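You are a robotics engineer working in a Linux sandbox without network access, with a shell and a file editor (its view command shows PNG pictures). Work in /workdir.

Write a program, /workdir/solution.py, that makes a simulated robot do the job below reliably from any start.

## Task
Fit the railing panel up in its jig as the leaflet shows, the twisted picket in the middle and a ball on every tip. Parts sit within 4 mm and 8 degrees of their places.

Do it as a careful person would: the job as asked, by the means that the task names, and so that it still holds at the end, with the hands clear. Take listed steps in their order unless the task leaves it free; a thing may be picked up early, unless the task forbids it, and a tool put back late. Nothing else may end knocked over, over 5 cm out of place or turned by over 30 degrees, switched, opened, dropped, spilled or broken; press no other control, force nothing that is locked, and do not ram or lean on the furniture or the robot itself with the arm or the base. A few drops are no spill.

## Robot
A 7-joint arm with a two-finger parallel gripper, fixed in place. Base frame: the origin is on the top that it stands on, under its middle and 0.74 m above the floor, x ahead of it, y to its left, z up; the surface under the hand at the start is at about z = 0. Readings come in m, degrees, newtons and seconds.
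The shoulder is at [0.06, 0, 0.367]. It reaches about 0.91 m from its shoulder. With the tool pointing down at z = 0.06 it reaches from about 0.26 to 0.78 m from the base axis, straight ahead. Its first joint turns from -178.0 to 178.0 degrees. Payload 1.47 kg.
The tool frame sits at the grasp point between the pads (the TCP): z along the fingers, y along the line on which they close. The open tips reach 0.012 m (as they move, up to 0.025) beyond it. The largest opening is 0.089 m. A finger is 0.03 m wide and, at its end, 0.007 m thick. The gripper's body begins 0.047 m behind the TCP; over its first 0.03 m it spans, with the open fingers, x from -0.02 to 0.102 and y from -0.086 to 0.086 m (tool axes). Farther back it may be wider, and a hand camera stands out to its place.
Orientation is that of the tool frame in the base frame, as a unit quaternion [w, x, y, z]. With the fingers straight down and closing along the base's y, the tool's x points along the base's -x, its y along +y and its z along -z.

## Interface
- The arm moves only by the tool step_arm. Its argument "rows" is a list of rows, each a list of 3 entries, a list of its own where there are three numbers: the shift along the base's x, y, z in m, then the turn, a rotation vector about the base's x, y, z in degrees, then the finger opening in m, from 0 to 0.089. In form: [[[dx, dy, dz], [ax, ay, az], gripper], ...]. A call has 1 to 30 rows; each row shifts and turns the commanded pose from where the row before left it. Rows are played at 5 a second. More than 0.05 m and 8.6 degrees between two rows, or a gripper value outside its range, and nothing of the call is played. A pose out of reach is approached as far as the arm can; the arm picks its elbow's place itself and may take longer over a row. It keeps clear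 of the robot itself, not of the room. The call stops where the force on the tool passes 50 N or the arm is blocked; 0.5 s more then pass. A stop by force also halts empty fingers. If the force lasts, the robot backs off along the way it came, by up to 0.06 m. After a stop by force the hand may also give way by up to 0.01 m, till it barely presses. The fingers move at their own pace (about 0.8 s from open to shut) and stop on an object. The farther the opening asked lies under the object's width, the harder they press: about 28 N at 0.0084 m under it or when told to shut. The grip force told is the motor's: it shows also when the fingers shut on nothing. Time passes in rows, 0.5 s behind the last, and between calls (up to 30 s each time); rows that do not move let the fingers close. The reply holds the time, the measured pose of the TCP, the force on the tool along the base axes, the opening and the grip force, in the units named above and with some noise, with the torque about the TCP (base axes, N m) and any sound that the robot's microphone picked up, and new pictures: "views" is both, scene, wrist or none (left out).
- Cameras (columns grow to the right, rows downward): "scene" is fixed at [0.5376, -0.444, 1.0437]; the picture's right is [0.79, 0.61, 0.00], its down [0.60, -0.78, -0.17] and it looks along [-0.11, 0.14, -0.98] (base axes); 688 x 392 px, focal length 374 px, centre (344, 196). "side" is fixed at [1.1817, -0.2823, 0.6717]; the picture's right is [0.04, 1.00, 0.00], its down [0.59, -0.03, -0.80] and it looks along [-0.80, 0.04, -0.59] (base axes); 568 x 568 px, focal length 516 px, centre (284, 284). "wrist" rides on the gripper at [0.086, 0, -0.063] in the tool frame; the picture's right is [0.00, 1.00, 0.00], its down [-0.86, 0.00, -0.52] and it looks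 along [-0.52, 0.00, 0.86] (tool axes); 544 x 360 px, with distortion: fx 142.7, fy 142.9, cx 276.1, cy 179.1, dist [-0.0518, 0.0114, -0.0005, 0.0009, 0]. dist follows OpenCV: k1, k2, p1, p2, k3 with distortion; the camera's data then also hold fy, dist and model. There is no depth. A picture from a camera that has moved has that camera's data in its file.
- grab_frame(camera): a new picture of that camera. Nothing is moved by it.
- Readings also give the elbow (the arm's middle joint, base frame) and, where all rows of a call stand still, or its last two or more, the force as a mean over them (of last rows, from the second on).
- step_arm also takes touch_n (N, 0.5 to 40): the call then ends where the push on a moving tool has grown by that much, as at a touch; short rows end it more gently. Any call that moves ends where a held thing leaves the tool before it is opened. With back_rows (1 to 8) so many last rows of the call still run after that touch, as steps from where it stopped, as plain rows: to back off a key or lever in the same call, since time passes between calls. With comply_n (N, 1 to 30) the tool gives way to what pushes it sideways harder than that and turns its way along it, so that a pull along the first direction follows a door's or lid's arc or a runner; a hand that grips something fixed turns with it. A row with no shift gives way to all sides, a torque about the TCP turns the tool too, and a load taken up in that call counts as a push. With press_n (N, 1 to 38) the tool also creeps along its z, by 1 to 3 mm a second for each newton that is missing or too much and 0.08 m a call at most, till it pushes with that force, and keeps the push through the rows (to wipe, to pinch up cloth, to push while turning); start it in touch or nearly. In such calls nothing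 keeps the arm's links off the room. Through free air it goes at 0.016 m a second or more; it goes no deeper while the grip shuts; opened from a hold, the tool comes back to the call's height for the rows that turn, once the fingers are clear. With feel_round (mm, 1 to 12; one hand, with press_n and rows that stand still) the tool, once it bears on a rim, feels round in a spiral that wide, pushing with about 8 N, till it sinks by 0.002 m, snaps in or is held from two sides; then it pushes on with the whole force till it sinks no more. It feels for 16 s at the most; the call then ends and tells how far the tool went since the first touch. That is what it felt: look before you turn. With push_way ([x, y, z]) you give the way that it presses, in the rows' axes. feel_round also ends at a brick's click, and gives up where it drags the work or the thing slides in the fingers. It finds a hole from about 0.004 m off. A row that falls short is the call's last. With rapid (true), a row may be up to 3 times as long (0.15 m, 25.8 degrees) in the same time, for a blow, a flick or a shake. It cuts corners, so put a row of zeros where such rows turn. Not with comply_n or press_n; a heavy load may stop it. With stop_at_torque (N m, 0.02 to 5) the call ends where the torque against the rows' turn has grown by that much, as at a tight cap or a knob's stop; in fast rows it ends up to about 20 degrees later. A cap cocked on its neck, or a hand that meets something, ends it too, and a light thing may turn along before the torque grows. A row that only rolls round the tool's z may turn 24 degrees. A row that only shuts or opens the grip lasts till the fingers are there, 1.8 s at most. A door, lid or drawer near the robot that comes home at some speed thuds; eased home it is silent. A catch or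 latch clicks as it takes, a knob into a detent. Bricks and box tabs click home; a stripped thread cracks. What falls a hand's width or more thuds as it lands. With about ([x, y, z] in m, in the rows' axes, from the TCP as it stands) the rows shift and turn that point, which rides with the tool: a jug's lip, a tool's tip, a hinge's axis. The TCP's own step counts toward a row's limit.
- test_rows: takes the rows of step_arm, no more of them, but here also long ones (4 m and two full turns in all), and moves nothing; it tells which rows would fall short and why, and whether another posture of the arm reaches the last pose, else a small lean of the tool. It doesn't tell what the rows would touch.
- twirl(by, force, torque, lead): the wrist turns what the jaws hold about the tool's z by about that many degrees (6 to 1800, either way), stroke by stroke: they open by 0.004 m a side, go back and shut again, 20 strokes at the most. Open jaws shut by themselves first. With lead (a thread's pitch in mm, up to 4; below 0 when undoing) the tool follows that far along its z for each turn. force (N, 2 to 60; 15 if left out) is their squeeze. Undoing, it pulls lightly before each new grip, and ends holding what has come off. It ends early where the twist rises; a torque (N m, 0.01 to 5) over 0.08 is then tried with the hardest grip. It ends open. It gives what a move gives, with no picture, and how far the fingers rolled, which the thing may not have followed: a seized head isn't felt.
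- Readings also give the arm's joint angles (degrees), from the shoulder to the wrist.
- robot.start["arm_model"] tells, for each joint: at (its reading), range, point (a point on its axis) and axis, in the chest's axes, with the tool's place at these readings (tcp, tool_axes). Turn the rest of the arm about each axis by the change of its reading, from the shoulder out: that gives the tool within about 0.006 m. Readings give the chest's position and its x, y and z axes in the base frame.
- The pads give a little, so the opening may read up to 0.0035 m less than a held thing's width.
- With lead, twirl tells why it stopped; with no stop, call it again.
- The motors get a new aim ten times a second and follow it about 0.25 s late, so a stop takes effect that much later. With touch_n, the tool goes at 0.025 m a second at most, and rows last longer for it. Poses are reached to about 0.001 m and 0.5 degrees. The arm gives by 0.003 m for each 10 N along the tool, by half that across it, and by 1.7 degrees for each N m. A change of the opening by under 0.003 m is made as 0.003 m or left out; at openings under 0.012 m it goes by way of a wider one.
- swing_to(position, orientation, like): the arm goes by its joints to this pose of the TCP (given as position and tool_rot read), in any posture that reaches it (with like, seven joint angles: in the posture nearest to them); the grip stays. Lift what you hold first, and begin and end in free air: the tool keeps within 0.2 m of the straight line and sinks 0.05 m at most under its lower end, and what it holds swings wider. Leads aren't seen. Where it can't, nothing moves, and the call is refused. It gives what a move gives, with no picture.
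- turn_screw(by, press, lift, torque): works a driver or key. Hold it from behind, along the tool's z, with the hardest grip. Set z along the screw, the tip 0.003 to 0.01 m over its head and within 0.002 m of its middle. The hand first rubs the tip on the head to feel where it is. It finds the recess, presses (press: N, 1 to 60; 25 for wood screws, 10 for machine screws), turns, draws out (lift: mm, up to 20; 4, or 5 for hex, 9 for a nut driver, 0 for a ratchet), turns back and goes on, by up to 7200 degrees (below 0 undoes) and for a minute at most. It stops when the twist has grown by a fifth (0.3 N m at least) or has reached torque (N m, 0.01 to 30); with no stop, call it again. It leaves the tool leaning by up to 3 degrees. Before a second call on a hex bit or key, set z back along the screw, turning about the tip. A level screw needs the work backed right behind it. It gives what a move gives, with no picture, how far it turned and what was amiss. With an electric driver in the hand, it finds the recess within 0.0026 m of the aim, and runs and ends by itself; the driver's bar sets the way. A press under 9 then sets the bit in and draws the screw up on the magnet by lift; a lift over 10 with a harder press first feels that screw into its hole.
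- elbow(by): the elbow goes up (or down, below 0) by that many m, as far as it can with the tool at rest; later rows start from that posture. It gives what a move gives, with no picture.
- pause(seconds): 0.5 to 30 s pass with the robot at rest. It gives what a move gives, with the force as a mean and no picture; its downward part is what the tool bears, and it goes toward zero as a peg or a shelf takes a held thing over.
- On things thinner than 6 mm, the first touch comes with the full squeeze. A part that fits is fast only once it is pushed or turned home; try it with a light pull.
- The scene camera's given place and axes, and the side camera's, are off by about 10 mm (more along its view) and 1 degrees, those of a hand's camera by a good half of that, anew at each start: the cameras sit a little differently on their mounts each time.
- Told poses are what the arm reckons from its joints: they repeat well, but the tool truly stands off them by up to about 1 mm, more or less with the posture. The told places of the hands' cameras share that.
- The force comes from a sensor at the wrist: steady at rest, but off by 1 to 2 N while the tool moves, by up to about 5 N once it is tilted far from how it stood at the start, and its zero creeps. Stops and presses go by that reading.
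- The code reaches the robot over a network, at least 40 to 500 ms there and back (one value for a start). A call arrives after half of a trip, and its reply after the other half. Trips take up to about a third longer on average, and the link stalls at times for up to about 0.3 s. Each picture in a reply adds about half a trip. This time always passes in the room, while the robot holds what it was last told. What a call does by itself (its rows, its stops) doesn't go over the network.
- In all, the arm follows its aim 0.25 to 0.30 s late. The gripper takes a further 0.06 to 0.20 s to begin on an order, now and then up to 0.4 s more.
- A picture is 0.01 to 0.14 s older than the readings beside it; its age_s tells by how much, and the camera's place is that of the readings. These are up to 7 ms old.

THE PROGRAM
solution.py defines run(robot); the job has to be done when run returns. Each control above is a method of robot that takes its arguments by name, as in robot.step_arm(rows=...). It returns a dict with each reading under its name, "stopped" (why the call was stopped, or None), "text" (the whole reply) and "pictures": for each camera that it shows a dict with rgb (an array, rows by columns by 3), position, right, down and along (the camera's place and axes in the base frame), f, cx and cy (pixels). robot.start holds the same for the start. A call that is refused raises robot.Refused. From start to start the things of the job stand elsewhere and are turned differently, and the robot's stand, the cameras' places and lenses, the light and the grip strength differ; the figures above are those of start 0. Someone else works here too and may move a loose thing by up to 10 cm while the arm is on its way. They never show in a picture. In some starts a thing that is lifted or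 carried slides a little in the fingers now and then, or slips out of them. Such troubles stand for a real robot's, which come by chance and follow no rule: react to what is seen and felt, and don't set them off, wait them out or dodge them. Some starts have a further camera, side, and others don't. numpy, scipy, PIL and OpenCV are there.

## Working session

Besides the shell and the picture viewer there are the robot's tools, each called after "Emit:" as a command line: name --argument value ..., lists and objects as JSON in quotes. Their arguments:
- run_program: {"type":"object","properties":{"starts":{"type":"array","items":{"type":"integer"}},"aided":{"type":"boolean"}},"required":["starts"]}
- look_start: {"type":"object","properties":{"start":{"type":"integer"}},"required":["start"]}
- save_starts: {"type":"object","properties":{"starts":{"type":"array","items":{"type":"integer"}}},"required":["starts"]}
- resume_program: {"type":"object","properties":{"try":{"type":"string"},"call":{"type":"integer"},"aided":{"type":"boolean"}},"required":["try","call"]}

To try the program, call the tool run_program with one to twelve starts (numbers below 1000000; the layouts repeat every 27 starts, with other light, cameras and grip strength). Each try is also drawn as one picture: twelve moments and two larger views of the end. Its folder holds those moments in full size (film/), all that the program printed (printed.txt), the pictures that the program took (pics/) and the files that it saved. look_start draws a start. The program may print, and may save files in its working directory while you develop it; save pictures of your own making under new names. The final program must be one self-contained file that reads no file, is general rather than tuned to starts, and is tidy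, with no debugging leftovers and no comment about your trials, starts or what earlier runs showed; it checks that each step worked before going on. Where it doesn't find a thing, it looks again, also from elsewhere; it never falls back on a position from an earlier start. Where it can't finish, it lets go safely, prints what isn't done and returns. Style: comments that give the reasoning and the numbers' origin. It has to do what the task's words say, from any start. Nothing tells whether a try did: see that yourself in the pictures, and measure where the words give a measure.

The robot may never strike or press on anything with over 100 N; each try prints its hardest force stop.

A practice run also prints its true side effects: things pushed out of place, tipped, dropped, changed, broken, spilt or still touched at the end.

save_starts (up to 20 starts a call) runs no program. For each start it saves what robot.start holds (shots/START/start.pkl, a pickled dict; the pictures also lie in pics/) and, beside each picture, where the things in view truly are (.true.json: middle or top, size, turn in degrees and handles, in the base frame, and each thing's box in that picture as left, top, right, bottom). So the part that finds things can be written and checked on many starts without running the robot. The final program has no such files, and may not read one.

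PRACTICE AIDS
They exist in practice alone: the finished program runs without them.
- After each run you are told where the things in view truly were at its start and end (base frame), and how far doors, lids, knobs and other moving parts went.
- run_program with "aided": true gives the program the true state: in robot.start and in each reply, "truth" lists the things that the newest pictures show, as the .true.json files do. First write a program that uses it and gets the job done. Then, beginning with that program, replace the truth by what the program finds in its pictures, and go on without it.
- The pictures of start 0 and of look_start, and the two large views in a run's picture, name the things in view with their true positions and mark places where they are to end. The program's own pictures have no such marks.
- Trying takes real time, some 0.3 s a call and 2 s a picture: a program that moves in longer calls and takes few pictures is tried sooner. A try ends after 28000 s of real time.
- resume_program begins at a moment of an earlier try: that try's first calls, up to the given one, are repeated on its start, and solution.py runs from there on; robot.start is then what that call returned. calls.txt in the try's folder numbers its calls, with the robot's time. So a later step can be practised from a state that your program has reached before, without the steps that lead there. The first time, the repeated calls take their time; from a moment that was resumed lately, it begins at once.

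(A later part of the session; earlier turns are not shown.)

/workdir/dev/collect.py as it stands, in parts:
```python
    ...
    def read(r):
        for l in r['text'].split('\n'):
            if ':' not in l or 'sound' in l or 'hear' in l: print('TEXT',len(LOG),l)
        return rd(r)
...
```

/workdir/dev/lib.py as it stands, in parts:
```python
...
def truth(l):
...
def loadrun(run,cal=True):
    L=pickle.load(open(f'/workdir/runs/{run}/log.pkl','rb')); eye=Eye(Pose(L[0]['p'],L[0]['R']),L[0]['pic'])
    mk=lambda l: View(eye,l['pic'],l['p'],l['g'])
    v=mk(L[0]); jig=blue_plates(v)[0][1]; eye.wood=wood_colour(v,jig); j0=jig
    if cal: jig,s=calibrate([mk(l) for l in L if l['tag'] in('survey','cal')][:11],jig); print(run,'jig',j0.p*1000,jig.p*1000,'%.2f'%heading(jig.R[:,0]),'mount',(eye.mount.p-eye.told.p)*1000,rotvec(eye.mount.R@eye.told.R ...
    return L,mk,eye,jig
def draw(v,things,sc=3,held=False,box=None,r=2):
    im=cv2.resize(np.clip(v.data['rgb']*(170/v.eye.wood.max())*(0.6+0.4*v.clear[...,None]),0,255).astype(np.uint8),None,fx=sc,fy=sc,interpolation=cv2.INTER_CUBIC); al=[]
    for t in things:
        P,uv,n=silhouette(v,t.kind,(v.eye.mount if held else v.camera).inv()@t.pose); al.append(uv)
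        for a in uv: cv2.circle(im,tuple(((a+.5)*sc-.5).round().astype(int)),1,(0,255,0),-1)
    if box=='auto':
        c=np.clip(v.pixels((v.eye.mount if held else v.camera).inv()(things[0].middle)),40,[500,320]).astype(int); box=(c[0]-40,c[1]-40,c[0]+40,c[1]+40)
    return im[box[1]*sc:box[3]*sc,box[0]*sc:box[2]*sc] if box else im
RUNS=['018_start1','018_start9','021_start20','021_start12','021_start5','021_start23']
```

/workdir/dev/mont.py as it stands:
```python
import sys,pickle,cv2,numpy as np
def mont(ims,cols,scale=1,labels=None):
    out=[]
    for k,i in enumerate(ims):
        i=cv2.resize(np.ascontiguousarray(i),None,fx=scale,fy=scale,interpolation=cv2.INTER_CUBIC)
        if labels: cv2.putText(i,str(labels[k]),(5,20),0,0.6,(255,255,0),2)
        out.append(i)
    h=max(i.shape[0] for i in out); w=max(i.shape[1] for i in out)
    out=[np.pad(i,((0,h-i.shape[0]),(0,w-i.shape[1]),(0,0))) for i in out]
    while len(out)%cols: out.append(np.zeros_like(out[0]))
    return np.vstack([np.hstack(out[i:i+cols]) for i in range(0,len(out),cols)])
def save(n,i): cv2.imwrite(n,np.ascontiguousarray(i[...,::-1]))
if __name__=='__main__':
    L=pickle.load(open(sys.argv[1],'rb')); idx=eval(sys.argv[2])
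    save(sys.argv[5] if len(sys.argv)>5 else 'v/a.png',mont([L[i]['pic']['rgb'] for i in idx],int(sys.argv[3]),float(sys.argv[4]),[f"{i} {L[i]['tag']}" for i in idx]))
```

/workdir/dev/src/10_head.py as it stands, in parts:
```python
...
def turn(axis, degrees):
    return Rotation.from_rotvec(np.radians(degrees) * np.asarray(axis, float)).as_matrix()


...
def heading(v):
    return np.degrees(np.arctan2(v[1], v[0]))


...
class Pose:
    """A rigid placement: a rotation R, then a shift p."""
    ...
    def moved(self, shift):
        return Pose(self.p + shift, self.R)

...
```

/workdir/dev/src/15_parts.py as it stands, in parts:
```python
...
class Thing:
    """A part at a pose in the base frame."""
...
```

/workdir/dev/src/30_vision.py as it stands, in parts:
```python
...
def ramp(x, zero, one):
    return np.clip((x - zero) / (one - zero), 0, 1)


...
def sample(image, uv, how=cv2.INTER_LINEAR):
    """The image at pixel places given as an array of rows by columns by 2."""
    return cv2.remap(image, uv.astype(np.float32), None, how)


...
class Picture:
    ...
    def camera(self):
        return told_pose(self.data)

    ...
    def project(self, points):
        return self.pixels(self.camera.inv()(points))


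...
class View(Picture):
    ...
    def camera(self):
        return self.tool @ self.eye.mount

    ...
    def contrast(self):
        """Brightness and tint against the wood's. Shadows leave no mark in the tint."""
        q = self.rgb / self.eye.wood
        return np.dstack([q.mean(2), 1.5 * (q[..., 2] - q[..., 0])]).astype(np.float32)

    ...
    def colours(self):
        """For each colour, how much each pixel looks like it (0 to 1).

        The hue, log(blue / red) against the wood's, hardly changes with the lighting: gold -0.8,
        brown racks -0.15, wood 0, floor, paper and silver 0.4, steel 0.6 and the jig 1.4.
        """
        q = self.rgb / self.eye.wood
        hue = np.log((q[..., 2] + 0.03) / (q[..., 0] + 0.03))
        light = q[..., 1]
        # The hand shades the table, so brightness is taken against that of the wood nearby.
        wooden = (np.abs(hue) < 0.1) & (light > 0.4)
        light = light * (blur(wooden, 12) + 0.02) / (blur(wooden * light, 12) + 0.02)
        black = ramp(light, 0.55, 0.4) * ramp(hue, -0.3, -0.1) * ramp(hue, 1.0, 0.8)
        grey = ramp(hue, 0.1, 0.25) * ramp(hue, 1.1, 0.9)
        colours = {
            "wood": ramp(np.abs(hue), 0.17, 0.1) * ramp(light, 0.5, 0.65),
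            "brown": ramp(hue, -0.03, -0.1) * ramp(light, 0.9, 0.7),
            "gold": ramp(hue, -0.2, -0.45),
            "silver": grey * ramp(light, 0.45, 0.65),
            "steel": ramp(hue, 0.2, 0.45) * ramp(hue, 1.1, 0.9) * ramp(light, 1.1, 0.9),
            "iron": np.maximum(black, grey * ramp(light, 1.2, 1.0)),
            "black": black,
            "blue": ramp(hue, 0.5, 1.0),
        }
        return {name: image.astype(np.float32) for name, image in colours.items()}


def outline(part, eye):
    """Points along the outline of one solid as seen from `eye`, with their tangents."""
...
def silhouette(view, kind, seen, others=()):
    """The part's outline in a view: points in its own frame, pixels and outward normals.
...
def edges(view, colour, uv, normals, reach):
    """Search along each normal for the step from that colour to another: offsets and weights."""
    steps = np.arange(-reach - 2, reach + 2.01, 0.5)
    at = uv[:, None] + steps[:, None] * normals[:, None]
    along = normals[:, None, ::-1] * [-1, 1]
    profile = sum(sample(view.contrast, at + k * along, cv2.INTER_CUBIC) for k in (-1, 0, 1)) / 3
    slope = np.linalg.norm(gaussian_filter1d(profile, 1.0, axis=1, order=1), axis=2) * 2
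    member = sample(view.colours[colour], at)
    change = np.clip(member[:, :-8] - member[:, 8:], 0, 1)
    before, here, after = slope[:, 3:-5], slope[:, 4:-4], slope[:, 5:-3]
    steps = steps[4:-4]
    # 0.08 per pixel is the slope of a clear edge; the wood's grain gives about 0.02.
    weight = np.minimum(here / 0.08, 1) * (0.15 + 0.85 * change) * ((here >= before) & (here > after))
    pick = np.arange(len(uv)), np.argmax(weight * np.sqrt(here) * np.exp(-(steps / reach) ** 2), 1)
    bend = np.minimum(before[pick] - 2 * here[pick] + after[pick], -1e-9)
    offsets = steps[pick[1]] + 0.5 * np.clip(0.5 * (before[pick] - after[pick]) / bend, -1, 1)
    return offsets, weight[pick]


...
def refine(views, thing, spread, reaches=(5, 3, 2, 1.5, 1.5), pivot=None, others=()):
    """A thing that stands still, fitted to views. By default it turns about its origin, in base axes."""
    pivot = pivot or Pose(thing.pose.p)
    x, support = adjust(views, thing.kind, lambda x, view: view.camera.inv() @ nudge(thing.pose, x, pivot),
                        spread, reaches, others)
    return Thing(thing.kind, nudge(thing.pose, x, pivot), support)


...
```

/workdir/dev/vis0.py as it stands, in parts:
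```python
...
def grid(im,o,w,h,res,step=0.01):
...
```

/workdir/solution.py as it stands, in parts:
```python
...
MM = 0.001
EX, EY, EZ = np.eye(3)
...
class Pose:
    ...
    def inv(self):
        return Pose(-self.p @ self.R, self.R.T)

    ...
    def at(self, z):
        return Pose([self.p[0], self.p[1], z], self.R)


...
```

View /workdir/v/a.png

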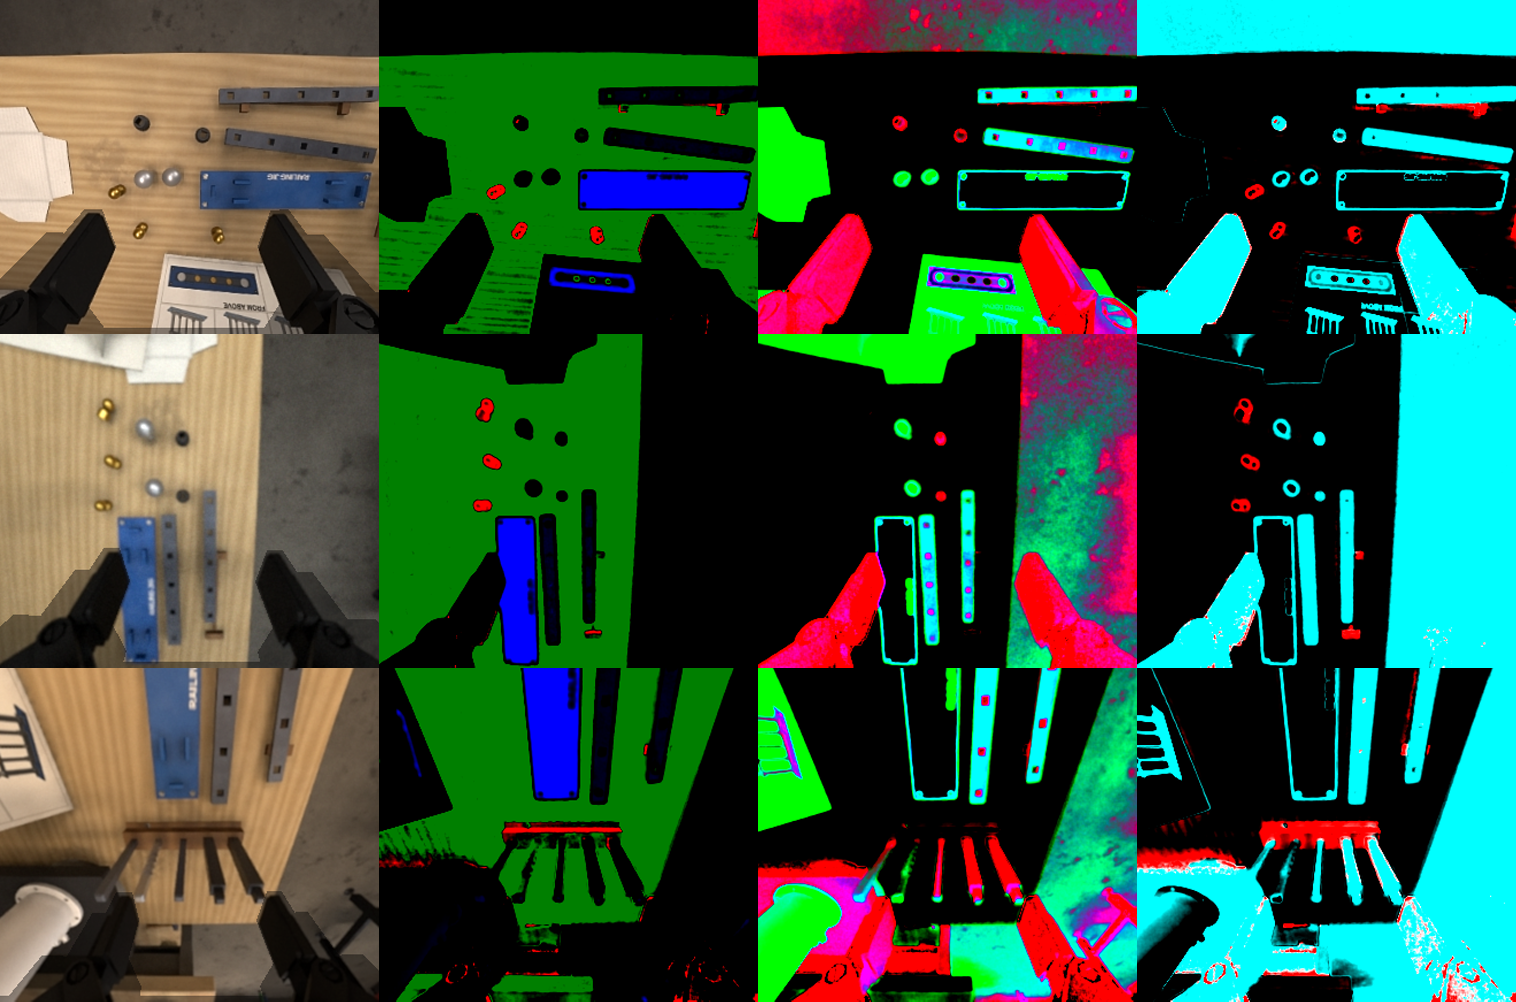

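```bash
cd /workdir/dev; python3 - <<'E'
s=open('src/30_vision.py').read()
s=s.replace('''            "brown": ramp(hue, -0.03, -0.1) * ramp(light, 0.9, 0.7),
''','')
s=s.replace('''"iron": np.maximum(black, grey * ramp(light, 1.2, 1.0)),''','''"iron": np.maximum(ramp(light, 0.8, 0.6) * ramp(hue, -0.14, -0.04) * ramp(hue, 1.0, 0.8),
                               grey * ramp(light, 1.2, 1.0)),''')
s=s.replace('''"silver": grey * ramp(light, 0.45, 0.65),''','''"silver": ramp(hue, 0.05, 0.2) * ramp(hue, 1.1, 0.9) * ramp(light, 0.3, 0.5),''')
s=s.replace('''    member = sample(view.colours[colour], at)
    change = np.clip(member[:, :-8] - member[:, 8:], 0, 1)
''','''    # Shiny parts mirror the wood at their rim, so the inside is judged 2 and 4 px in.
    inside = np.maximum(*(sample(view.colours[colour], at - k * normals[:, None]) for k in (2, 4)))
    change = np.clip(inside - sample(view.colours[colour], at + 2 * normals[:, None]), 0, 1)[:, 4:-4]
''')
open('src/30_vision.py','w').write(s)
E
cat > src/35_find.py <<'E'
# --------------------------------------------------------------------------------------------
# Finding the loose parts
# --------------------------------------------------------------------------------------------

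CELL = 2 * MM


def smooth(image, inside):
    """The mean of a map over the cells whose offsets (u, v) in m satisfy `inside`."""
    line = np.arange(-90, 91) * CELL
    kernel = inside(*np.meshgrid(line, line)).astype(np.float32)
    rows, columns = (np.abs(k - 90).max() for k in np.nonzero(kernel))
    kernel = kernel[90 - rows:91 + rows, 90 - columns:91 + columns]
    return cv2.filter2D(image, -1, kernel / kernel.sum(), borderType=cv2.BORDER_CONSTANT)


def ring(image, inner, outer):
    return smooth(image, lambda u, v: (np.hypot(u, v) >= inner) & (np.hypot(u, v) <= outer))


def peaks(score, least, apart, most):
    """Cells of the highest scores that lie that far apart, the best first."""
    score, found = score.copy(), []
    while len(found) < most and score.max() > least:
        row, column = np.unravel_index(np.argmax(score), score.shape)
        found.append((row, column))
        cv2.circle(score, (int(column), int(row)), int(apart / CELL), 0, -1)
    return found


def resting(kind, middle, R):
    """A part that rests on the table with those axes, the middle of its main solid over that spot."""
    lowest = min((R @ s.middle)[2] - {"ball": s.half[0], "rod": s.half[0] * np.hypot(*R[2, :2])
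                                      + s.half[2] * abs(R[2, 2])}.get(s.shape, np.abs(R[2]) @ s.half)
                 for s in kind.solids)
    return Thing(kind, Pose(middle - R @ kind.solids[0].middle, R).at(-lowest))


def lying(kind, direction):
    """Axes of a shoe, ball or bar on its side, its foot towards that heading."""
    # The large ball's sphere is 6 mm thicker than its collar, 34 mm along: it lies at 10 degrees.
    return turn(EZ, direction) @ turn(EY, -80 if kind is LARGE else -90)


def best_fit(views, guesses, spread, others=()):
    """Of several guesses about a thing, the one whose outline fits best."""
    if len(guesses) > 3:
        guesses = sorted((refine(views, g, spread, (4, 2), Pose(g.middle), others) for g in guesses),
                         key=lambda thing: -thing.score)[:3]
    return max((refine(views, g, spread, pivot=Pose(g.middle), others=others) for g in guesses),
               key=lambda thing: thing.score)


def fit_small(views, kind, middle, others=()):
    """A shoe or ball near that spot: standing, on its side or, a shoe only, on its head."""
    standing = best_fit(views, [resting(kind, middle, np.eye(3))], [5, 5, 0.5, 0, 0, 0], others)
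    postures = [lying(kind, direction) for direction in range(0, 360, 45)]
    fallen = best_fit(views, [resting(kind, middle, R) for R in postures], [6, 6, 0.5, 0, 0, 25], others)
    found = [standing, fallen]
    if kind is SHOE:
        found.append(best_fit(views, [resting(kind, middle, turn(EX, 180))], [5, 5, 0.5, 0, 0, 0], others))
    # A fallen posture has more freedom to fit, so it has to win by a margin.
    return max(found, key=lambda thing: thing.score + 0.06 * thing.upright)


def fit_long(views, kind, middle, direction, others=()):
    """A rail or a fallen bar along that line, at whatever height, slope and roll."""
    along = turn(EZ, direction)
    if kind in BARS:
        guesses = [resting(kind, middle, lying(kind, direction))]
    else:
        guesses = [resting(kind, middle, along @ turn(EX, roll)) for roll in (0, 90, -37, 37)]
        guesses = guesses[:2] if kind is TUBE else guesses
    guesses += [Thing(kind, guesses[0].pose.moved([0, 0, 0.012]))]  # on its rest, or on the jig
    found = [refine(views, g, [8, 4, 4, 0 if kind in BARS else 3, 3, 3], (6, 4, 3, 2, 1.5, 1.5),
                    Pose(g.middle, along), others) for g in guesses]
    return max(found, key=lambda thing: thing.score + 0.05 * thing.upright)


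class Survey:
    """The table as several views agree on it, on a grid in the jig's frame.

    A place at the right height looks the same from everywhere; at a wrong height the views differ.
    """

    def __init__(self, views, jig, u=(-0.44, 0.5), v=(-0.32, 0.34)):
        self.views, self.jig = views, jig
        u, v = np.meshgrid(np.arange(*u, CELL), np.arange(*v, CELL))
        self.grid = jig(np.dstack([u, v, 0 * u]))
        wood, seen = self.layers("wood", 0)
        self.bare = (wood * seen).max(0)

    def layers(self, colour, z):
        """For each view, that colour at that height over each cell, and whether the view shows it."""
        points = self.grid + z * EZ
        places = [view.project(points) for view in self.views]
        return (np.array([sample(view.colours[colour], uv) for view, uv in zip(self.views, places)]),
                np.array([sample(view.clear, uv) for view, uv in zip(self.views, places)]))

    def agreed(self, colour, z):
        values, seen = self.layers(colour, z)
        return (values * seen).sum(0) / np.maximum(seen.sum(0), 1.5)

    def nearest_views(self, point, count=4):
        showing = [view for view in self.views if sample(view.clear, view.project(point)[None, None]) > 0]
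        return sorted(showing, key=lambda view: np.linalg.norm(view.camera.p - point))[:count]

    def small_parts(self, kind, others=()):
        """Spots of the part's colour and size with bare wood round them."""
        body = kind.solids[0]
        core = np.maximum(*(ring(self.agreed(kind.colour, z), 0, 0.7 * body.half[0])
                            for z in (max(body.middle[2], 0.018), body.half[0])))
        score = core * ramp(ring(self.bare, body.half[0] + 0.006, body.half[0] + 0.014), 0.2, 0.7)
        spots = [self.grid[cell] for cell in peaks(score, 0.4, 0.028, 6)]
        return [fit_small(self.nearest_views(spot), kind, spot, others) for spot in spots]

    def long_parts(self, kinds, others=()):
        """Stripes of the parts' colour and length, unlike what lies beside and beyond them."""
        length = max(kinds[0].solids[0].half)
        half = min(kind.width for kind in kinds) / 2
        colour = self.agreed(kinds[0].colour, 0.01 if kinds[0] in BARS else 0.016)
        scores = []
        for direction in range(0, 180, 3):
            def band(along, across):
                c, s = np.cos(np.radians(direction)), np.sin(np.radians(direction))
                return lambda u, v: ((np.abs(np.abs(c * u + s * v) - np.mean(along)) <= np.ptp(along) / 2)
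                                     & (np.abs(np.abs(c * v - s * u) - np.mean(across)) <= np.ptp(across) / 2))
            inside = smooth(colour, band((0, length), (0, 0.8 * half)))
            beside = smooth(colour, band((0, length), (half + 0.008, half + 0.014)))
            beyond = smooth(colour, band((length + 0.004, length + 0.02), (0, half)))
            scores.append(inside - 0.5 * beside - 0.3 * beyond)
        score, direction = np.max(scores, 0), 3 * np.argmax(scores, 0) + heading(self.jig.R[:, 0])
        lines = []
        for cell in peaks(score, 0.45, 0.02, 40):
            offsets = [turn(EZ, -along) @ (self.grid[cell] - middle) for middle, along in lines]
            if len(lines) < 4 and all(abs(u) > length or abs(v) > 0.022 for u, v, _ in offsets):
                lines.append((self.grid[cell], direction[cell]))
        return [fit_long(self.nearest_views(middle), kind, middle, along, others)
                for middle, along in lines for kind in kinds]

    def standing_bars(self):
        """Spots where iron stands over the table at every height, as all views see it."""
        layers = [self.layers("iron", z) for z in np.arange(0.05, 0.18, 0.02)]
        iron, seen = np.array(layers).transpose(1, 0, 2, 3, 4)
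        each = (iron * seen + 0.7).sum(0) / (seen + 1).sum(0) * 0
        each = ((iron * seen).sum(0) + 0.7) / (seen.sum(0) + 1)
        score = (0.5 * (each.min(0) + each.mean(0))).astype(np.float32)
        score = ring(score, 0, 0.004) - ring(score, 0.016, 0.024)
        self.debug = score
        spots = [self.grid[cell] for cell in peaks(score, 0.25, 0.025, 8)]
        upright = [Pose(spot + 0.096 * EZ, self.jig.R) for spot in spots]
        return [refine(self.views, Thing(kind, pose), [4, 4, 3, 0.5, 0.5, 0],
                       others=[Thing(POST, p) for p in upright if p is not pose])
                for pose in upright for kind in BARS]
E
cat > t6.py <<'E'
from lib import *
import sys
ims=[]
for r in RUNS:
    L,mk,eye,jig=loadrun(r); t0=time.time(); S=Survey([mk(l) for l in L[:5]],jig); T=truth(L[0])+truth(L[1])+truth(L[3])
    def show(F):
        o=''
        for f in F:
            t=min(T,key=lambda t:np.linalg.norm((t.pose.p-f.pose.p)[:2])); e=(f.pose.p-t.pose.p)*1000
            o+=' [%s %.2f %s %s]'%(f.kind.name[:5],f.score,'U' if f.upright else 'L%.0f'%np.degrees(np.arccos(f.pose.R[2,2])),('%s %s'%(t.kind.name[:2],e.round().astype(int))) if np.linalg.norm(e[:2])<25 else 'FALSE %s'%(f.pose.p*1000).round())
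        print(o,'%.1fs'%(time.time()-t0))
    for K in(SHOE,LARGE,SMALL): show(S.small_parts(K))
    show(S.long_parts((TUBE,FLAT)))
    S2=Survey([mk(l) for l in L if l['tag']=='rack']+[mk(L[4])],jig,(-.4,-.1),(-.2,.2)); show(S2.standing_bars()); ims.append((np.dstack([S2.debug]*3).clip(0,1)*255).astype(np.uint8))
ims.append((np.dstack([S.bare]*3)*255).astype(np.uint8))
save('/workdir/v/a.png',np.hstack([mont(ims[:6],3),np.pad(ims[6],((0,70),(0,0),(0,0)))]))
E
python3 t6.py
```

```text
018_start1 jig [ 438.  -259.5    0. ] [ 428.2 -264.4    0.3] -0.08 mount [-14.5   4.4   5.8] [3.  2.5 0.3] sup 0.90
 [shoe 0.41 L90 FALSE [ 115. -315.   15.]] [shoe 1.00 U sh [ 0 -1  0]] [shoe 0.44 L90 FALSE [ 100. -387.   15.]] [shoe 0.53 L90 FALSE [ 89. -48.  14.]] [shoe 0.50 L90 FALSE [ 116. -385.   15.]] [shoe 1.00 U sh [-1  0 -1]] 1.2s
 [large 0.71 U la [-1 -1  0]] [large 0.54 U la [-1 -1  0]] [large 0.51 L80 FALSE [ 502. -448.   12.]] [large 0.45 L80 FALSE [ 640. -102.   11.]] [large 0.50 L80 FALSE [ 483. -449.   12.]] [large 0.42 L80 FALSE [ 330. -455.   12.]] 2.5s
 [small 0.99 U sm [-1 -1  1]] [small 1.00 U sm [-1 -1  2]] [small 1.00 U sm [-1 -1  1]] [small 0.40 L90 FALSE [ 197. -364.   12.]] [small 0.54 L90 FALSE [ 192. -157.   11.]] [small 0.42 L90 FALSE [ 193. -246.   12.]] 3.7s
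 [tube  0.89 U tu [-1 -1  1]] [flat  0.73 U tu [-1  0  7]] [tube  0.86 L80 fl [-3 -2 -2]] [flat  0.93 U fl [-2 -2  1]] 5.8s
 [end p 0.38 U pl [0 5 6]] [plain 0.85 U pl [-1  0  2]] [twist 0.86 U pl [-1  0  2]] [end p 0.88 U en [-1  0  1]] [plain 0.32 U en [0 4 1]] [twist 0.46 U en [-1  4 -2]] [end p 0.83 U en [-1  0  2]] [plain 0.32 U en [ 1 -4 -5]] [twist 0.38 U en [ 4 -3  0]] [end p 0.15 U FALSE [ 27. -73.  93.]] [plain 0.19 U FALSE [ 34. -76.  96.]] [twist 0.19 U FALSE [ 34. -76.  96.]] [end p 0.36 U tw [2 5 1]] [plain 0.64 U tw [ 1  0 -1]] [twist 0.73 U tw [ 0  0 -4]] [end p 0.40 U pl [ 0  7 -2]] [plain 0.61 U pl [-1  1  2]] [twist 0.67 U pl [-3  2  2]] [end p 0.12 U FALSE [121. -69.  98.]] [plain 0.12 U FALSE [125. -75.  94.]] [twist 0.12 U FALSE [126. -64.  98.]] [end p 0.15 U FALSE [170. -76. 104.]] [plain 0.15 U FALSE [161. -64.  95.]] [twist 0.13 U FALSE [167. -71. 101.]] 7.5s
018_start9 jig [ 427.5 -261.     0. ] [ 429.5 -263.2    0.1] 0.06 mount [ 0.1  0.  -1.6] [-4.5  2.7  1. ] sup 0.91
 [shoe 0.59 L90 FALSE [ 132. -381.   15.]] [shoe 0.46 L90 FALSE [ 125. -370.   15.]] [shoe 0.31 U FALSE [  66. -397.    0.]] [shoe 0.96 U sh [ 0  1 -1]] [shoe 0.97 U sh [0 1 0]] [shoe 0.42 L90 FALSE [ 134. -321.   16.]] 1.3s
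 [large 0.42 L80 FALSE [593. -33.  12.]] [large 0.19 U la [0 2 0]] [large 0.49 U la [0 1 0]] [large 0.48 L80 FALSE [ 577. -452.   12.]] [large 0.27 U FALSE [518. -11.   0.]] [large 0.35 L80 FALSE [489.   3.  12.]] 2.6s
 [small 1.00 U sm [-1  2  1]] [small 0.99 U sm [-1  2  1]] [small 0.99 U sm [-1  1  1]] [small 0.38 U en [  5 -11 -97]] [small 0.52 L90 pl [  7  16 -82]] [small 0.42 L90 FALSE [ 194. -249.   12.]] 3.8s
 [tube  0.76 U tu [0 1 1]] [flat  0.65 U tu [0 1 8]] [tube  0.73 L78 fl [ 0 -1 -3]] [flat  0.86 U fl [0 0 1]] [tube  0.50 L65 FALSE [480.  21.  38.]] [flat  0.54 L54 FALSE [477.  14.  32.]] 6.4s
 [end p 0.33 U pl [-3  8  0]] [plain 0.83 U pl [0 1 2]] [twist 0.75 U pl [0 1 2]] [end p 0.78 U en [1 0 1]] [plain 0.36 U en [-1  5 -1]] [twist 0.40 U en [0 4 0]] [end p 0.78 U en [0 0 2]] [plain 0.26 U en [-7  1 -3]] [twist 0.31 U en [-7  2 -2]] [end p 0.17 U FALSE [ 27. -77.  93.]] [plain 0.22 U FALSE [ 30. -71.  98.]] [twist 0.22 U FALSE [ 30. -71.  98.]] [end p 0.38 U pl [-5 -3  5]] [plain 0.67 U pl [0 0 1]] [twist 0.59 U pl [-1  1  1]] [end p 0.32 U tw [ 0 11  1]] [plain 0.64 U tw [ 0  1 -6]] [twist 0.66 U tw [ 0  1 -4]] [end p 0.19 U FALSE [126. -72.  90.]] [plain 0.22 U FALSE [131. -82. 103.]] [twist 0.22 U FALSE [129. -66. 102.]] [end p 0.10 U FALSE [  26. -131.  101.]] [plain 0.09 U FALSE [  25. -135.  104.]] [twist 0.09 U FALSE [  25. -135.  104.]] 8.0s
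021_start20 jig [ 430.5 -258.     0. ] [ 429.7 -264.4    0. ] -0.05 mount [ 1.1  1.2 -4.4] [-4.5 -0.1 -6.9] sup 0.91
 [shoe 0.46 L90 FALSE [  83. -341.   15.]] [shoe 0.33 L90 FALSE [  94. -399.   14.]] [shoe 0.35 L90 FALSE [  69. -404.   15.]] [shoe 0.41 L90 FALSE [  64. -342.   15.]] [shoe 1.00 U sh [ 1  0 -1]] [shoe 0.33 U FALSE [  20. -411.   -0.]] 1.0s
 [large 0.86 U la [ 0  0 -1]] [large 0.81 U la [ 1 -1  0]] [large 0.37 L80 FALSE [ 928. -254.   11.]] [large 0.32 L80 FALSE [ 925. -363.   11.]] [large 0.42 U FALSE [ 594. -364.   -0.]] [large 0.48 L80 FALSE [699. -11.  11.]] 2.3s
 [small 1.00 U sm [0 1 0]] [small 1.00 U sm [0 0 0]] [small 1.00 U sm [0 0 0]] [small 0.42 L90 en [ 10  16 -86]] [small 0.47 U pl [ 20  10 -94]] [small 0.35 L90 tw [ 10 -14 -82]] 3.5s
 [tube  0.81 U tu [ 0 -1  1]] [flat  0.71 U tu [ 0 -1  7]] [tube  0.75 L81 fl [-1 -1 -2]] [flat  0.93 U fl [ 0 -1  1]] 5.5s
 [end p 0.49 U pl [7 1 7]] [plain 0.89 U pl [0 0 1]] [twist 0.89 U pl [0 0 1]] [end p 0.86 U en [1 0 1]] [plain 0.32 U en [2 4 3]] [twist 0.46 U en [-2  4  0]] [end p 0.91 U en [1 0 1]] [plain 0.45 U en [1 3 2]] [twist 0.43 U en [1 3 3]] [end p 0.36 U pl [  3 -10  13]] [plain 0.72 U pl [ 1 -1  2]] [twist 0.68 U pl [ 1 -1  2]] [end p 0.35 U tw [-1  7 -6]] [plain 0.75 U tw [1 0 2]] [twist 0.77 U tw [1 0 2]] [end p 0.11 U FALSE [ 34. -73.  98.]] [plain 0.15 U FALSE [ 31. -66.  99.]] [twist 0.15 U FALSE [ 31. -66.  99.]] [end p 0.20 U FALSE [ 329. -364.   92.]] [plain 0.17 U FALSE [ 325. -364.   94.]] [twist 0.17 U FALSE [ 325. -364.   92.]] [end p 0.20 U FALSE [128. -64.  96.]] [plain 0.23 U FALSE [133. -68.  99.]] [twist 0.27 U FALSE [131. -66.  95.]] 6.8s
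021_start12 jig [ 423.  -268.5    0. ] [ 429.  -263.4    0. ] 0.02 mount [10.1 -5.6 -4.5] [-1.7 -1.   1.1] sup 0.90
 [shoe 0.47 U FALSE [  65. -331.    0.]] [shoe 0.50 L90 FALSE [ 108. -400.   15.]] [shoe 0.37 U FALSE [  55. -401.    0.]] [shoe 1.00 U sh [ 0  1 -1]] [shoe 0.61 L180 FALSE [ 105. -328.   23.]] [shoe 0.50 L90 FALSE [  51. -331.   15.]] 1.0s
 [large 0.45 U la [-2  0  0]] [large 0.39 U la [-1  2  0]] [large 0.54 L80 fl [ 9 -2 -4]] [large 0.61 L80 FALSE [ 577. -419.   12.]] [large 0.38 L80 FALSE [ 926. -253.   11.]] [large 0.35 L80 FALSE [529. -25.  12.]] 2.4s
 [small 0.97 U sm [-2  1  0]] [small 0.97 U sm [-1  1  0]] [small 0.55 L90 FALSE [ 193. -154.   11.]] [small 1.00 U sm [-2  0  0]] [small 0.41 L90 FALSE [ 193. -246.   11.]] [small 0.45 L90 FALSE [ 195. -360.   12.]] 3.5s
 [tube  0.83 U tu [0 1 1]] [flat  0.80 U tu [-1  1  7]] [tube  0.79 L77 fl [-3 -2 -4]] [flat  0.87 U fl [-1 -1  1]] 5.6s
 [end p 0.36 U pl [7 2 6]] [plain 0.87 U pl [0 1 1]] [twist 0.83 U pl [0 1 1]] [end p 0.85 U en [0 1 1]] [plain 0.46 U en [5 4 6]] [twist 0.46 U en [6 3 6]] [end p 0.34 U pl [  4 -10  11]] [plain 0.69 U pl [1 0 1]] [twist 0.65 U pl [1 0 1]] [end p 0.17 U FALSE [ 30. -72.  90.]] [plain 0.17 U FALSE [ 34. -69.  98.]] [twist 0.17 U FALSE [ 34. -69.  98.]] [end p 0.81 U en [0 1 1]] [plain 0.38 U en [-4  4 -3]] [twist 0.45 U en [-4  5 -3]] [end p 0.39 U tw [ 6  6 -1]] [plain 0.66 U tw [ 0  1 -6]] [twist 0.66 U tw [ 1  1 -6]] [end p 0.23 U FALSE [129. -63.  97.]] [plain 0.22 U FALSE [133. -65.  99.]] [twist 0.24 U FALSE [131. -66.  98.]] [end p 0.16 U FALSE [  26. -120.   99.]] [plain 0.12 U FALSE [  31. -129.   97.]] [twist 0.12 U FALSE [  31. -129.   97.]] 6.9s
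021_start5 jig [ 424.5 -265.5    0. ] [ 429.1 -264.9   -0.2] -0.14 mount [3.5 3.8 5.2] [ 8.6 -2.7 -0.2] sup 0.90
 [shoe 0.28 U FALSE [  66. -399.    0.]] [shoe 0.54 L90 FALSE [ 107. -339.   15.]] [shoe 0.37 U FALSE [  95. -391.    0.]] [shoe 1.00 U sh [-1 -1 -1]] [shoe 0.33 U FALSE [  46. -405.   -0.]] [shoe 0.43 L90 FALSE [  69. -331.   14.]] 1.0s
 [large 0.84 U la [-1 -1  0]] [large 0.40 L80 FALSE [532.  12.  12.]] [large 0.94 U la [-1 -2  0]] [large 0.35 L80 FALSE [478.   5.  12.]] [large 0.44 L80 FALSE [305. -17.  12.]] [large 0.48 L80 FALSE [ 461. -475.   11.]] 2.3s
 [small 1.00 U sm [0 0 0]] [small 1.00 U sm [ 0 -1  0]] [small 1.00 U sm [-1 -2  0]] [small 0.44 L90 FALSE [ 196. -364.   12.]] [small 0.50 U pl [ 19   9 -94]] [small 0.58 L90 FALSE [ 194. -156.   11.]] 3.4s
 [tube  0.85 U tu [-1 -1  1]] [flat  0.76 L30 tu [-1 -3  7]] [tube  0.81 L70 fl [-3 -4 -3]] [flat  0.92 U fl [-1  0  2]] 5.6s
 [end p 0.49 U pl [6 1 5]] [plain 0.87 U pl [-1  0  0]] [twist 0.88 U pl [-1  0  0]] [end p 0.84 U en [-1 -1  0]] [plain 0.36 U en [1 2 1]] [twist 0.39 U en [1 2 1]] [end p 0.87 U en [-1 -1  0]] [plain 0.37 U en [2 4 5]] [twist 0.36 U en [2 4 5]] [end p 0.12 U FALSE [ 327. -469.   92.]] [plain 0.15 U FALSE [ 327. -468.  101.]] [twist 0.13 U FALSE [ 326. -466.   96.]] [end p 0.36 U pl [-7  2  1]] [plain 0.66 U pl [0 0 1]] [twist 0.66 U pl [ 0 -1  0]] [end p 0.15 U FALSE [ 31. -74.  94.]] [plain 0.16 U FALSE [ 33. -69.  95.]] [twist 0.16 U FALSE [ 33. -69.  95.]] [end p 0.34 U tw [-3  7 -5]] [plain 0.73 U tw [-1  0  1]] [twist 0.72 U tw [-1  0  0]] [end p 0.14 U FALSE [ 261. -468.  102.]] [plain 0.13 U FALSE [ 259. -468.  103.]] [twist 0.12 U FALSE [ 259. -469.  103.]] 6.9s
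021_start23 jig [ 433.5 -267.     0. ] [ 428.8 -264.    -0.4] -0.07 mount [-1.7 -1.5 -0.8] [ 4.1 -2.6 -3.2] sup 0.94
 [shoe 0.47 L90 FALSE [  45. -344.   15.]] [shoe 0.50 L90 FALSE [  59. -343.   15.]] [shoe 0.90 U sh [-1  1 -2]] [shoe 0.50 L90 FALSE [  92. -342.   15.]] [shoe 0.87 U sh [-1  1 -2]] [shoe 0.37 L90 FALSE [  14. -404.   15.]] 1.2s
 [large 0.55 U la [-2  0 -1]] [large 0.39 L80 FALSE [ 638. -425.   12.]] [large 0.34 U la [-2 -1  0]] [large 0.45 L80 fl [ 8 -4 -4]] [large 0.37 L80 FALSE [ 617. -426.   13.]] [large 0.47 L80 FALSE [ 397. -427.   11.]] 2.5s
 [small 0.96 L90 sm [-18   9  -1]] [small 0.99 U sm [-2  1  0]] [small 0.96 U sm [-1  0  0]] [small 0.57 L90 FALSE [ 194. -154.   12.]] [small 0.40 L90 FALSE [ 194. -246.   12.]] [small 0.48 L90 en [  5  14 -86]] 3.6s
 [tube  0.80 L106 tu [-2 -1 -3]] [flat  0.60 U tu [0 0 6]] [tube  0.72 L80 fl [ -1  -4 -10]] [flat  0.83 U fl [-1 -1  0]] 5.7s
 [end p 0.35 U pl [6 3 7]] [plain 0.87 U pl [0 0 1]] [twist 0.72 U pl [0 0 1]] [end p 0.82 U en [1 0 1]] [plain 0.36 U en [-1  2  2]] [twist 0.43 U en [-2  2  0]] [end p 0.42 U pl [ 5  4 -2]] [plain 0.69 U pl [0 0 2]] [twist 0.59 U pl [0 0 2]] [end p 0.84 U en [0 0 1]] [plain 0.40 U en [ 5 -2 -4]] [twist 0.39 U en [ 5 -2 -3]] [end p 0.08 U FALSE [ 30. -71.  96.]] [plain 0.11 U FALSE [ 36. -68.  98.]] [twist 0.11 U FALSE [ 36. -68.  98.]] [end p 0.20 U FALSE [125. -63.  97.]] [plain 0.20 U FALSE [130. -63.  96.]] [twist 0.20 U FALSE [129. -61.  92.]] [end p 0.17 U FALSE [  27. -116.  105.]] [plain 0.15 U FALSE [  27. -120.  101.]] [twist 0.15 U FALSE [  27. -120.  101.]] [end p 0.37 U tw [ 3  7 -3]] [plain 0.59 U tw [-1  1  1]] [twist 0.64 U tw [0 1 1]] 7.0s
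```

```bash
cd /workdir/dev; cat > t4.py <<'E'
from lib import *
ims=[];m=[]
for r,ii in(('018_start1',(2,105,107)),('021_start23',(3,95,97)),('021_start12',(95,97))):
    L,mk,eye,jig=loadrun(r)
    for i in ii:
        v=mk(L[i]); t=min([t for t in truth(L[i]) if t.kind is LARGE],key=lambda t:np.linalg.norm(t.pose.p-L[i]['p'])); t.pose=t.pose.moved(jig.p-[.43,-.264,0])
        u=v.project(t.middle).astype(int); box=(u[0]-25,u[1]-32,u[0]+25,u[1]+25); s=np.s_[box[1]:box[3],box[0]:box[2]]
        ims.append(draw(v,[t],4,box=box)); m.append(cv2.resize((np.dstack([v.colours['silver'],v.colours['wood']*.4,v.contrast[...,1].clip(0,.5)*2])*255).astype(np.uint8)[s],None,fx=4,fy=4))
save('/workdir/v/a.png',mont(ims+m,8,1))
E
python3 t4.py >/dev/null
```

```text
(no output)
```

View /workdir/v/a.png

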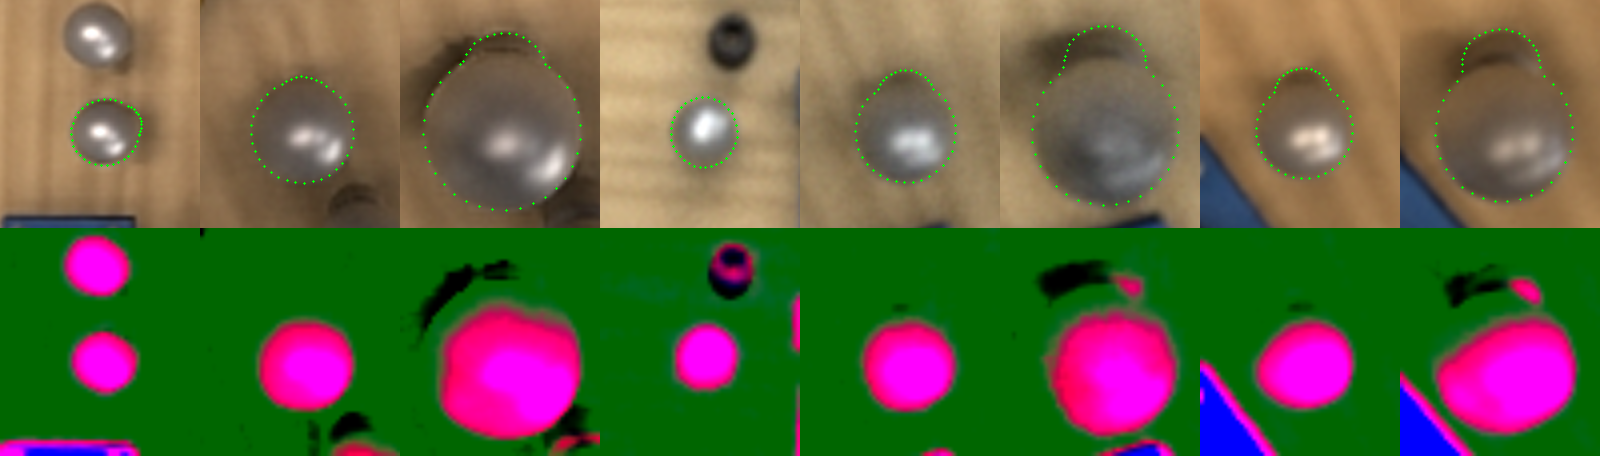

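```bash
cd /workdir/dev; python3 - <<'E'
s=open('src/35_find.py').read()
a=s.index("def best_fit("); b=s.index("def fit_long(")
s=s[:a]+'''def fill(views, thing):
    """How much more of a ball's colour lies within its sphere's outline than just round it."""
    sphere, found = thing.kind._replace(solids=thing.kind.solids[:1]), []
    for view in views:
        centre = view.project(thing.middle)
        rim = silhouette(view, sphere, view.camera.inv() @ thing.pose)[1] - centre
        if len(rim):
            inner, outer = (sample(view.colours[sphere.colour], (centre + k * rim)[None])[0] for k in (0.55, 1.3))
            found.extend(inner - outer)
    return np.mean(found) if found else 0.0


def fit_small(views, kind, middle, others=()):
    """A shoe or ball near that spot: standing, on its side or, a shoe only, on its head."""
    def fit(R, spin):
        guess = resting(kind, middle, R)
        thing = refine(views, guess, [5, 5, 0.5, 0, 0, spin], pivot=Pose(guess.middle), others=others)
        if kind is LARGE:  # Its rim mirrors the wood, which leaves little of an outline.
            thing.score = 0.3 * thing.score + 0.7 * fill(views, thing)
        return thing

    found = [fit(np.eye(3), 0)] + [fit(lying(kind, direction), 25) for direction in range(0, 360, 45)]
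    if kind is SHOE:
        found.append(fit(turn(EX, 180), 0))
    # A fallen posture has more freedom to fit, so it has to win by a margin.
    return max(found, key=lambda thing: thing.score + 0.06 * thing.upright)


'''+s[b:]
s=s.replace("key=lambda thing: thing.score + 0.05 * thing.upright)","key=lambda thing: thing.score + (0.15 if kind is TUBE else 0.05) * thing.upright)")
s=s.replace('''        score = core * ramp(ring(self.bare, body.half[0] + 0.006, body.half[0] + 0.014), 0.2, 0.7)
        spots = [self.grid[cell] for cell in peaks(score, 0.4, 0.028, 6)]''','''        around = ring(self.bare, body.half[0] + 0.006, body.half[0] + 0.014)
        score = core * (1 - ring(self.bare, 0, 0.006)) * ramp(around, 0.2, 0.8)
        spots = [self.grid[cell] for cell in peaks(score, 0.3, 0.028, 6)]''')
s=s.replace("        each = (iron * seen + 0.7).sum(0) / (seen + 1).sum(0) * 0\n","")
open('src/35_find.py','w').write(s)
E
cat > t6.py <<'E'
from lib import *
for r in RUNS:
    L,mk,eye,jig=loadrun(r); t0=time.time(); S=Survey([mk(l) for l in L[:5]],jig); T=truth(L[0])+truth(L[1])+truth(L[3])
    def show(F):
        o='';fa=[]
        for f in F:
            t=min(T,key=lambda t:np.linalg.norm((t.pose.p-f.pose.p)[:2])); e=(f.pose.p-t.pose.p)*1000
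            if np.linalg.norm(e[:2])<25 and t.kind is f.kind: o+=' %.2f%s/%.0f'%(f.score,'' if f.upright else 'L',np.linalg.norm(e))
            else: fa.append('%.2f'%f.score)
        print('  ',F[0].kind.name,o,' false',*fa,end=';')
    for K in(SHOE,LARGE,SMALL): show(S.small_parts(K))
    print()
E
python3 t6.py | grep -v jig
```

```text
   shoe  1.00/1 1.00/1  false 0.34 0.40 0.37 0.51;   large ball  0.85/1 0.89/1  false 0.61 0.64 0.57 0.64;   small ball  0.99/1 1.00/2 1.00/1  false 0.44 0.49 0.41;
   shoe  0.96/2 0.97/1  false 0.37 0.37 0.60 0.35;   large ball  0.74/2 0.84/1  false 0.54 0.50 0.52 0.57;   small ball  1.00/2 0.99/2 0.99/2  false 0.38 0.44 0.55;
   shoe  1.00/1 1.00/1  false 0.35 0.38 0.45 0.43;   large ball  0.93/1 0.95/1  false 0.49 0.51 0.44 0.41;   small ball  1.00/1 1.00/0 1.00/0  false 0.44 0.48 0.38;
   shoe  1.00/2 0.99/2  false 0.50 0.47 0.37 0.61;   large ball  0.83/2 0.73/4  false 0.55 0.57 0.51 0.53;   small ball  0.97/2 0.97/2 1.00/2  false 0.44 0.55 0.41;
   shoe  1.00/2 1.00/2  false 0.29 0.37 0.34 0.54;   large ball  0.95/2  false 0.49 0.57 0.57 0.59 0.50;   small ball  1.00/0 1.00/1 1.00/2  false 0.42 0.52 0.40;
   shoe  0.90/2 0.87/2  false 0.38 0.33 0.49 0.43;   large ball  0.87/2  false 0.60 0.59 0.47 0.58 0.62;   small ball  0.95L/21 0.99/2 0.96/1  false 0.56 0.40 0.41;
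```

```bash
cd /workdir/dev; python3 - <<'E'
s=open('src/35_find.py').read()
a=s.index("        body = kind.solids[0]\n"); b=s.index("        return [fit_small(")
s=s[:a]+'''        _, middle, (radius, _, _) = kind.solids[0]
        heights = [self.agreed(kind.colour, z) for z in (max(middle[2], 0.018), radius)]
        spot = np.maximum(*(ring(layer, 0, 0.7 * radius) - 1.5 * ring(layer, radius + 0.008, radius + 0.016)
                            for layer in heights))
        around = ring(self.bare, radius + 0.006, radius + 0.014)
        score = spot * (1 - ring(self.bare, 0, 0.006)) * ramp(around, 0.2, 0.8)
        spots = [self.grid[cell] for cell in peaks(score, 0.25, 0.028, 6)]
        self.debug = [score[cell] for cell in peaks(score, 0.25, 0.028, 6)]
'''+s[b:]
open('src/35_find.py','w').write(s)
s=open('t6.py').read()
s=s.replace("for f in F:","for f,d in zip(F,S.debug):").replace("o+=' %.2f%s/%.0f'%(f.score,","o+=' %.2f|%.2f%s/%.0f'%(d,f.score,").replace("'%.2f'%f.score","'%.2f|%.2f'%(d,f.score)").replace(".kind.name,o",".kind.name[:5],o")
open('t6.py','w').write(s)
E
python3 t6.py | grep -v jig
```

```text
   shoe  0.85|1.00/1 0.77|1.00/1  false 0.42|0.38 0.37|0.48 0.36|0.39 0.33|0.37;   large  0.93|0.85/1 0.85|0.89/1  false 0.62|0.64 0.59|0.57 0.58|0.61 0.51|0.64;   small  0.88|0.99/1 0.82|1.00/2 0.71|1.00/1  false 0.45|0.44 0.26|0.49;
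   shoe  0.90|0.96/2 0.87|0.97/1  false 0.57|0.56 0.46|0.39 0.45|0.40 0.43|0.35;   large  0.93|0.74/2 0.85|0.84/1  false 0.69|0.54 0.65|0.53 0.63|0.52 0.60|0.58;   small  0.88|1.00/2 0.88|0.99/2 0.81|0.99/2  false 0.42|0.38 0.28|0.55;
   shoe  0.93|1.00/1 0.92|1.00/1  false 0.57|0.71 0.50|0.61 0.48|0.61 0.45|0.56;   large  0.96|0.93/1 0.81|0.95/1  false 0.53|0.48 0.42|0.28 0.42|0.28 0.36|0.36;   small  0.78|1.00/1 0.74|1.00/0 0.71|1.00/0  false 0.50|0.43 0.30|0.47 0.28|0.38;
   shoe  0.93|1.00/2 0.85|0.99/2  false 0.48|0.64 0.46|0.59 0.45|0.50 0.45|0.52;   large  0.98|0.83/2 0.90|0.73/4  false 0.67|0.58 0.66|0.52 0.62|0.52 0.59|0.53;   small  0.86|0.97/2 0.86|1.00/2 0.83|0.97/2  false 0.46|0.44 0.27|0.54;
   shoe  0.91|1.00/2 0.85|1.00/2  false 0.45|0.53 0.45|0.63 0.44|0.54 0.43|0.60;   large  0.82|0.95/2 0.66|0.98/2  false 0.59|0.49 0.53|0.57 0.50|0.54 0.47|0.55;   small  0.79|1.00/0 0.79|1.00/1 0.76|1.00/2  false 0.51|0.42 0.29|0.52 0.29|0.38;
   shoe  0.98|0.90/2 0.95|0.87/2  false 0.53|0.38 0.52|0.54 0.49|0.41 0.46|0.56;   large  0.95|0.87/2 0.83|0.78/2  false 0.66|0.61 0.64|0.62 0.63|0.60 0.57|0.58;   small  0.92|0.99/2 0.88|0.96/1 0.81|0.95L/21  false 0.39|0.48 0.29|0.56;
```

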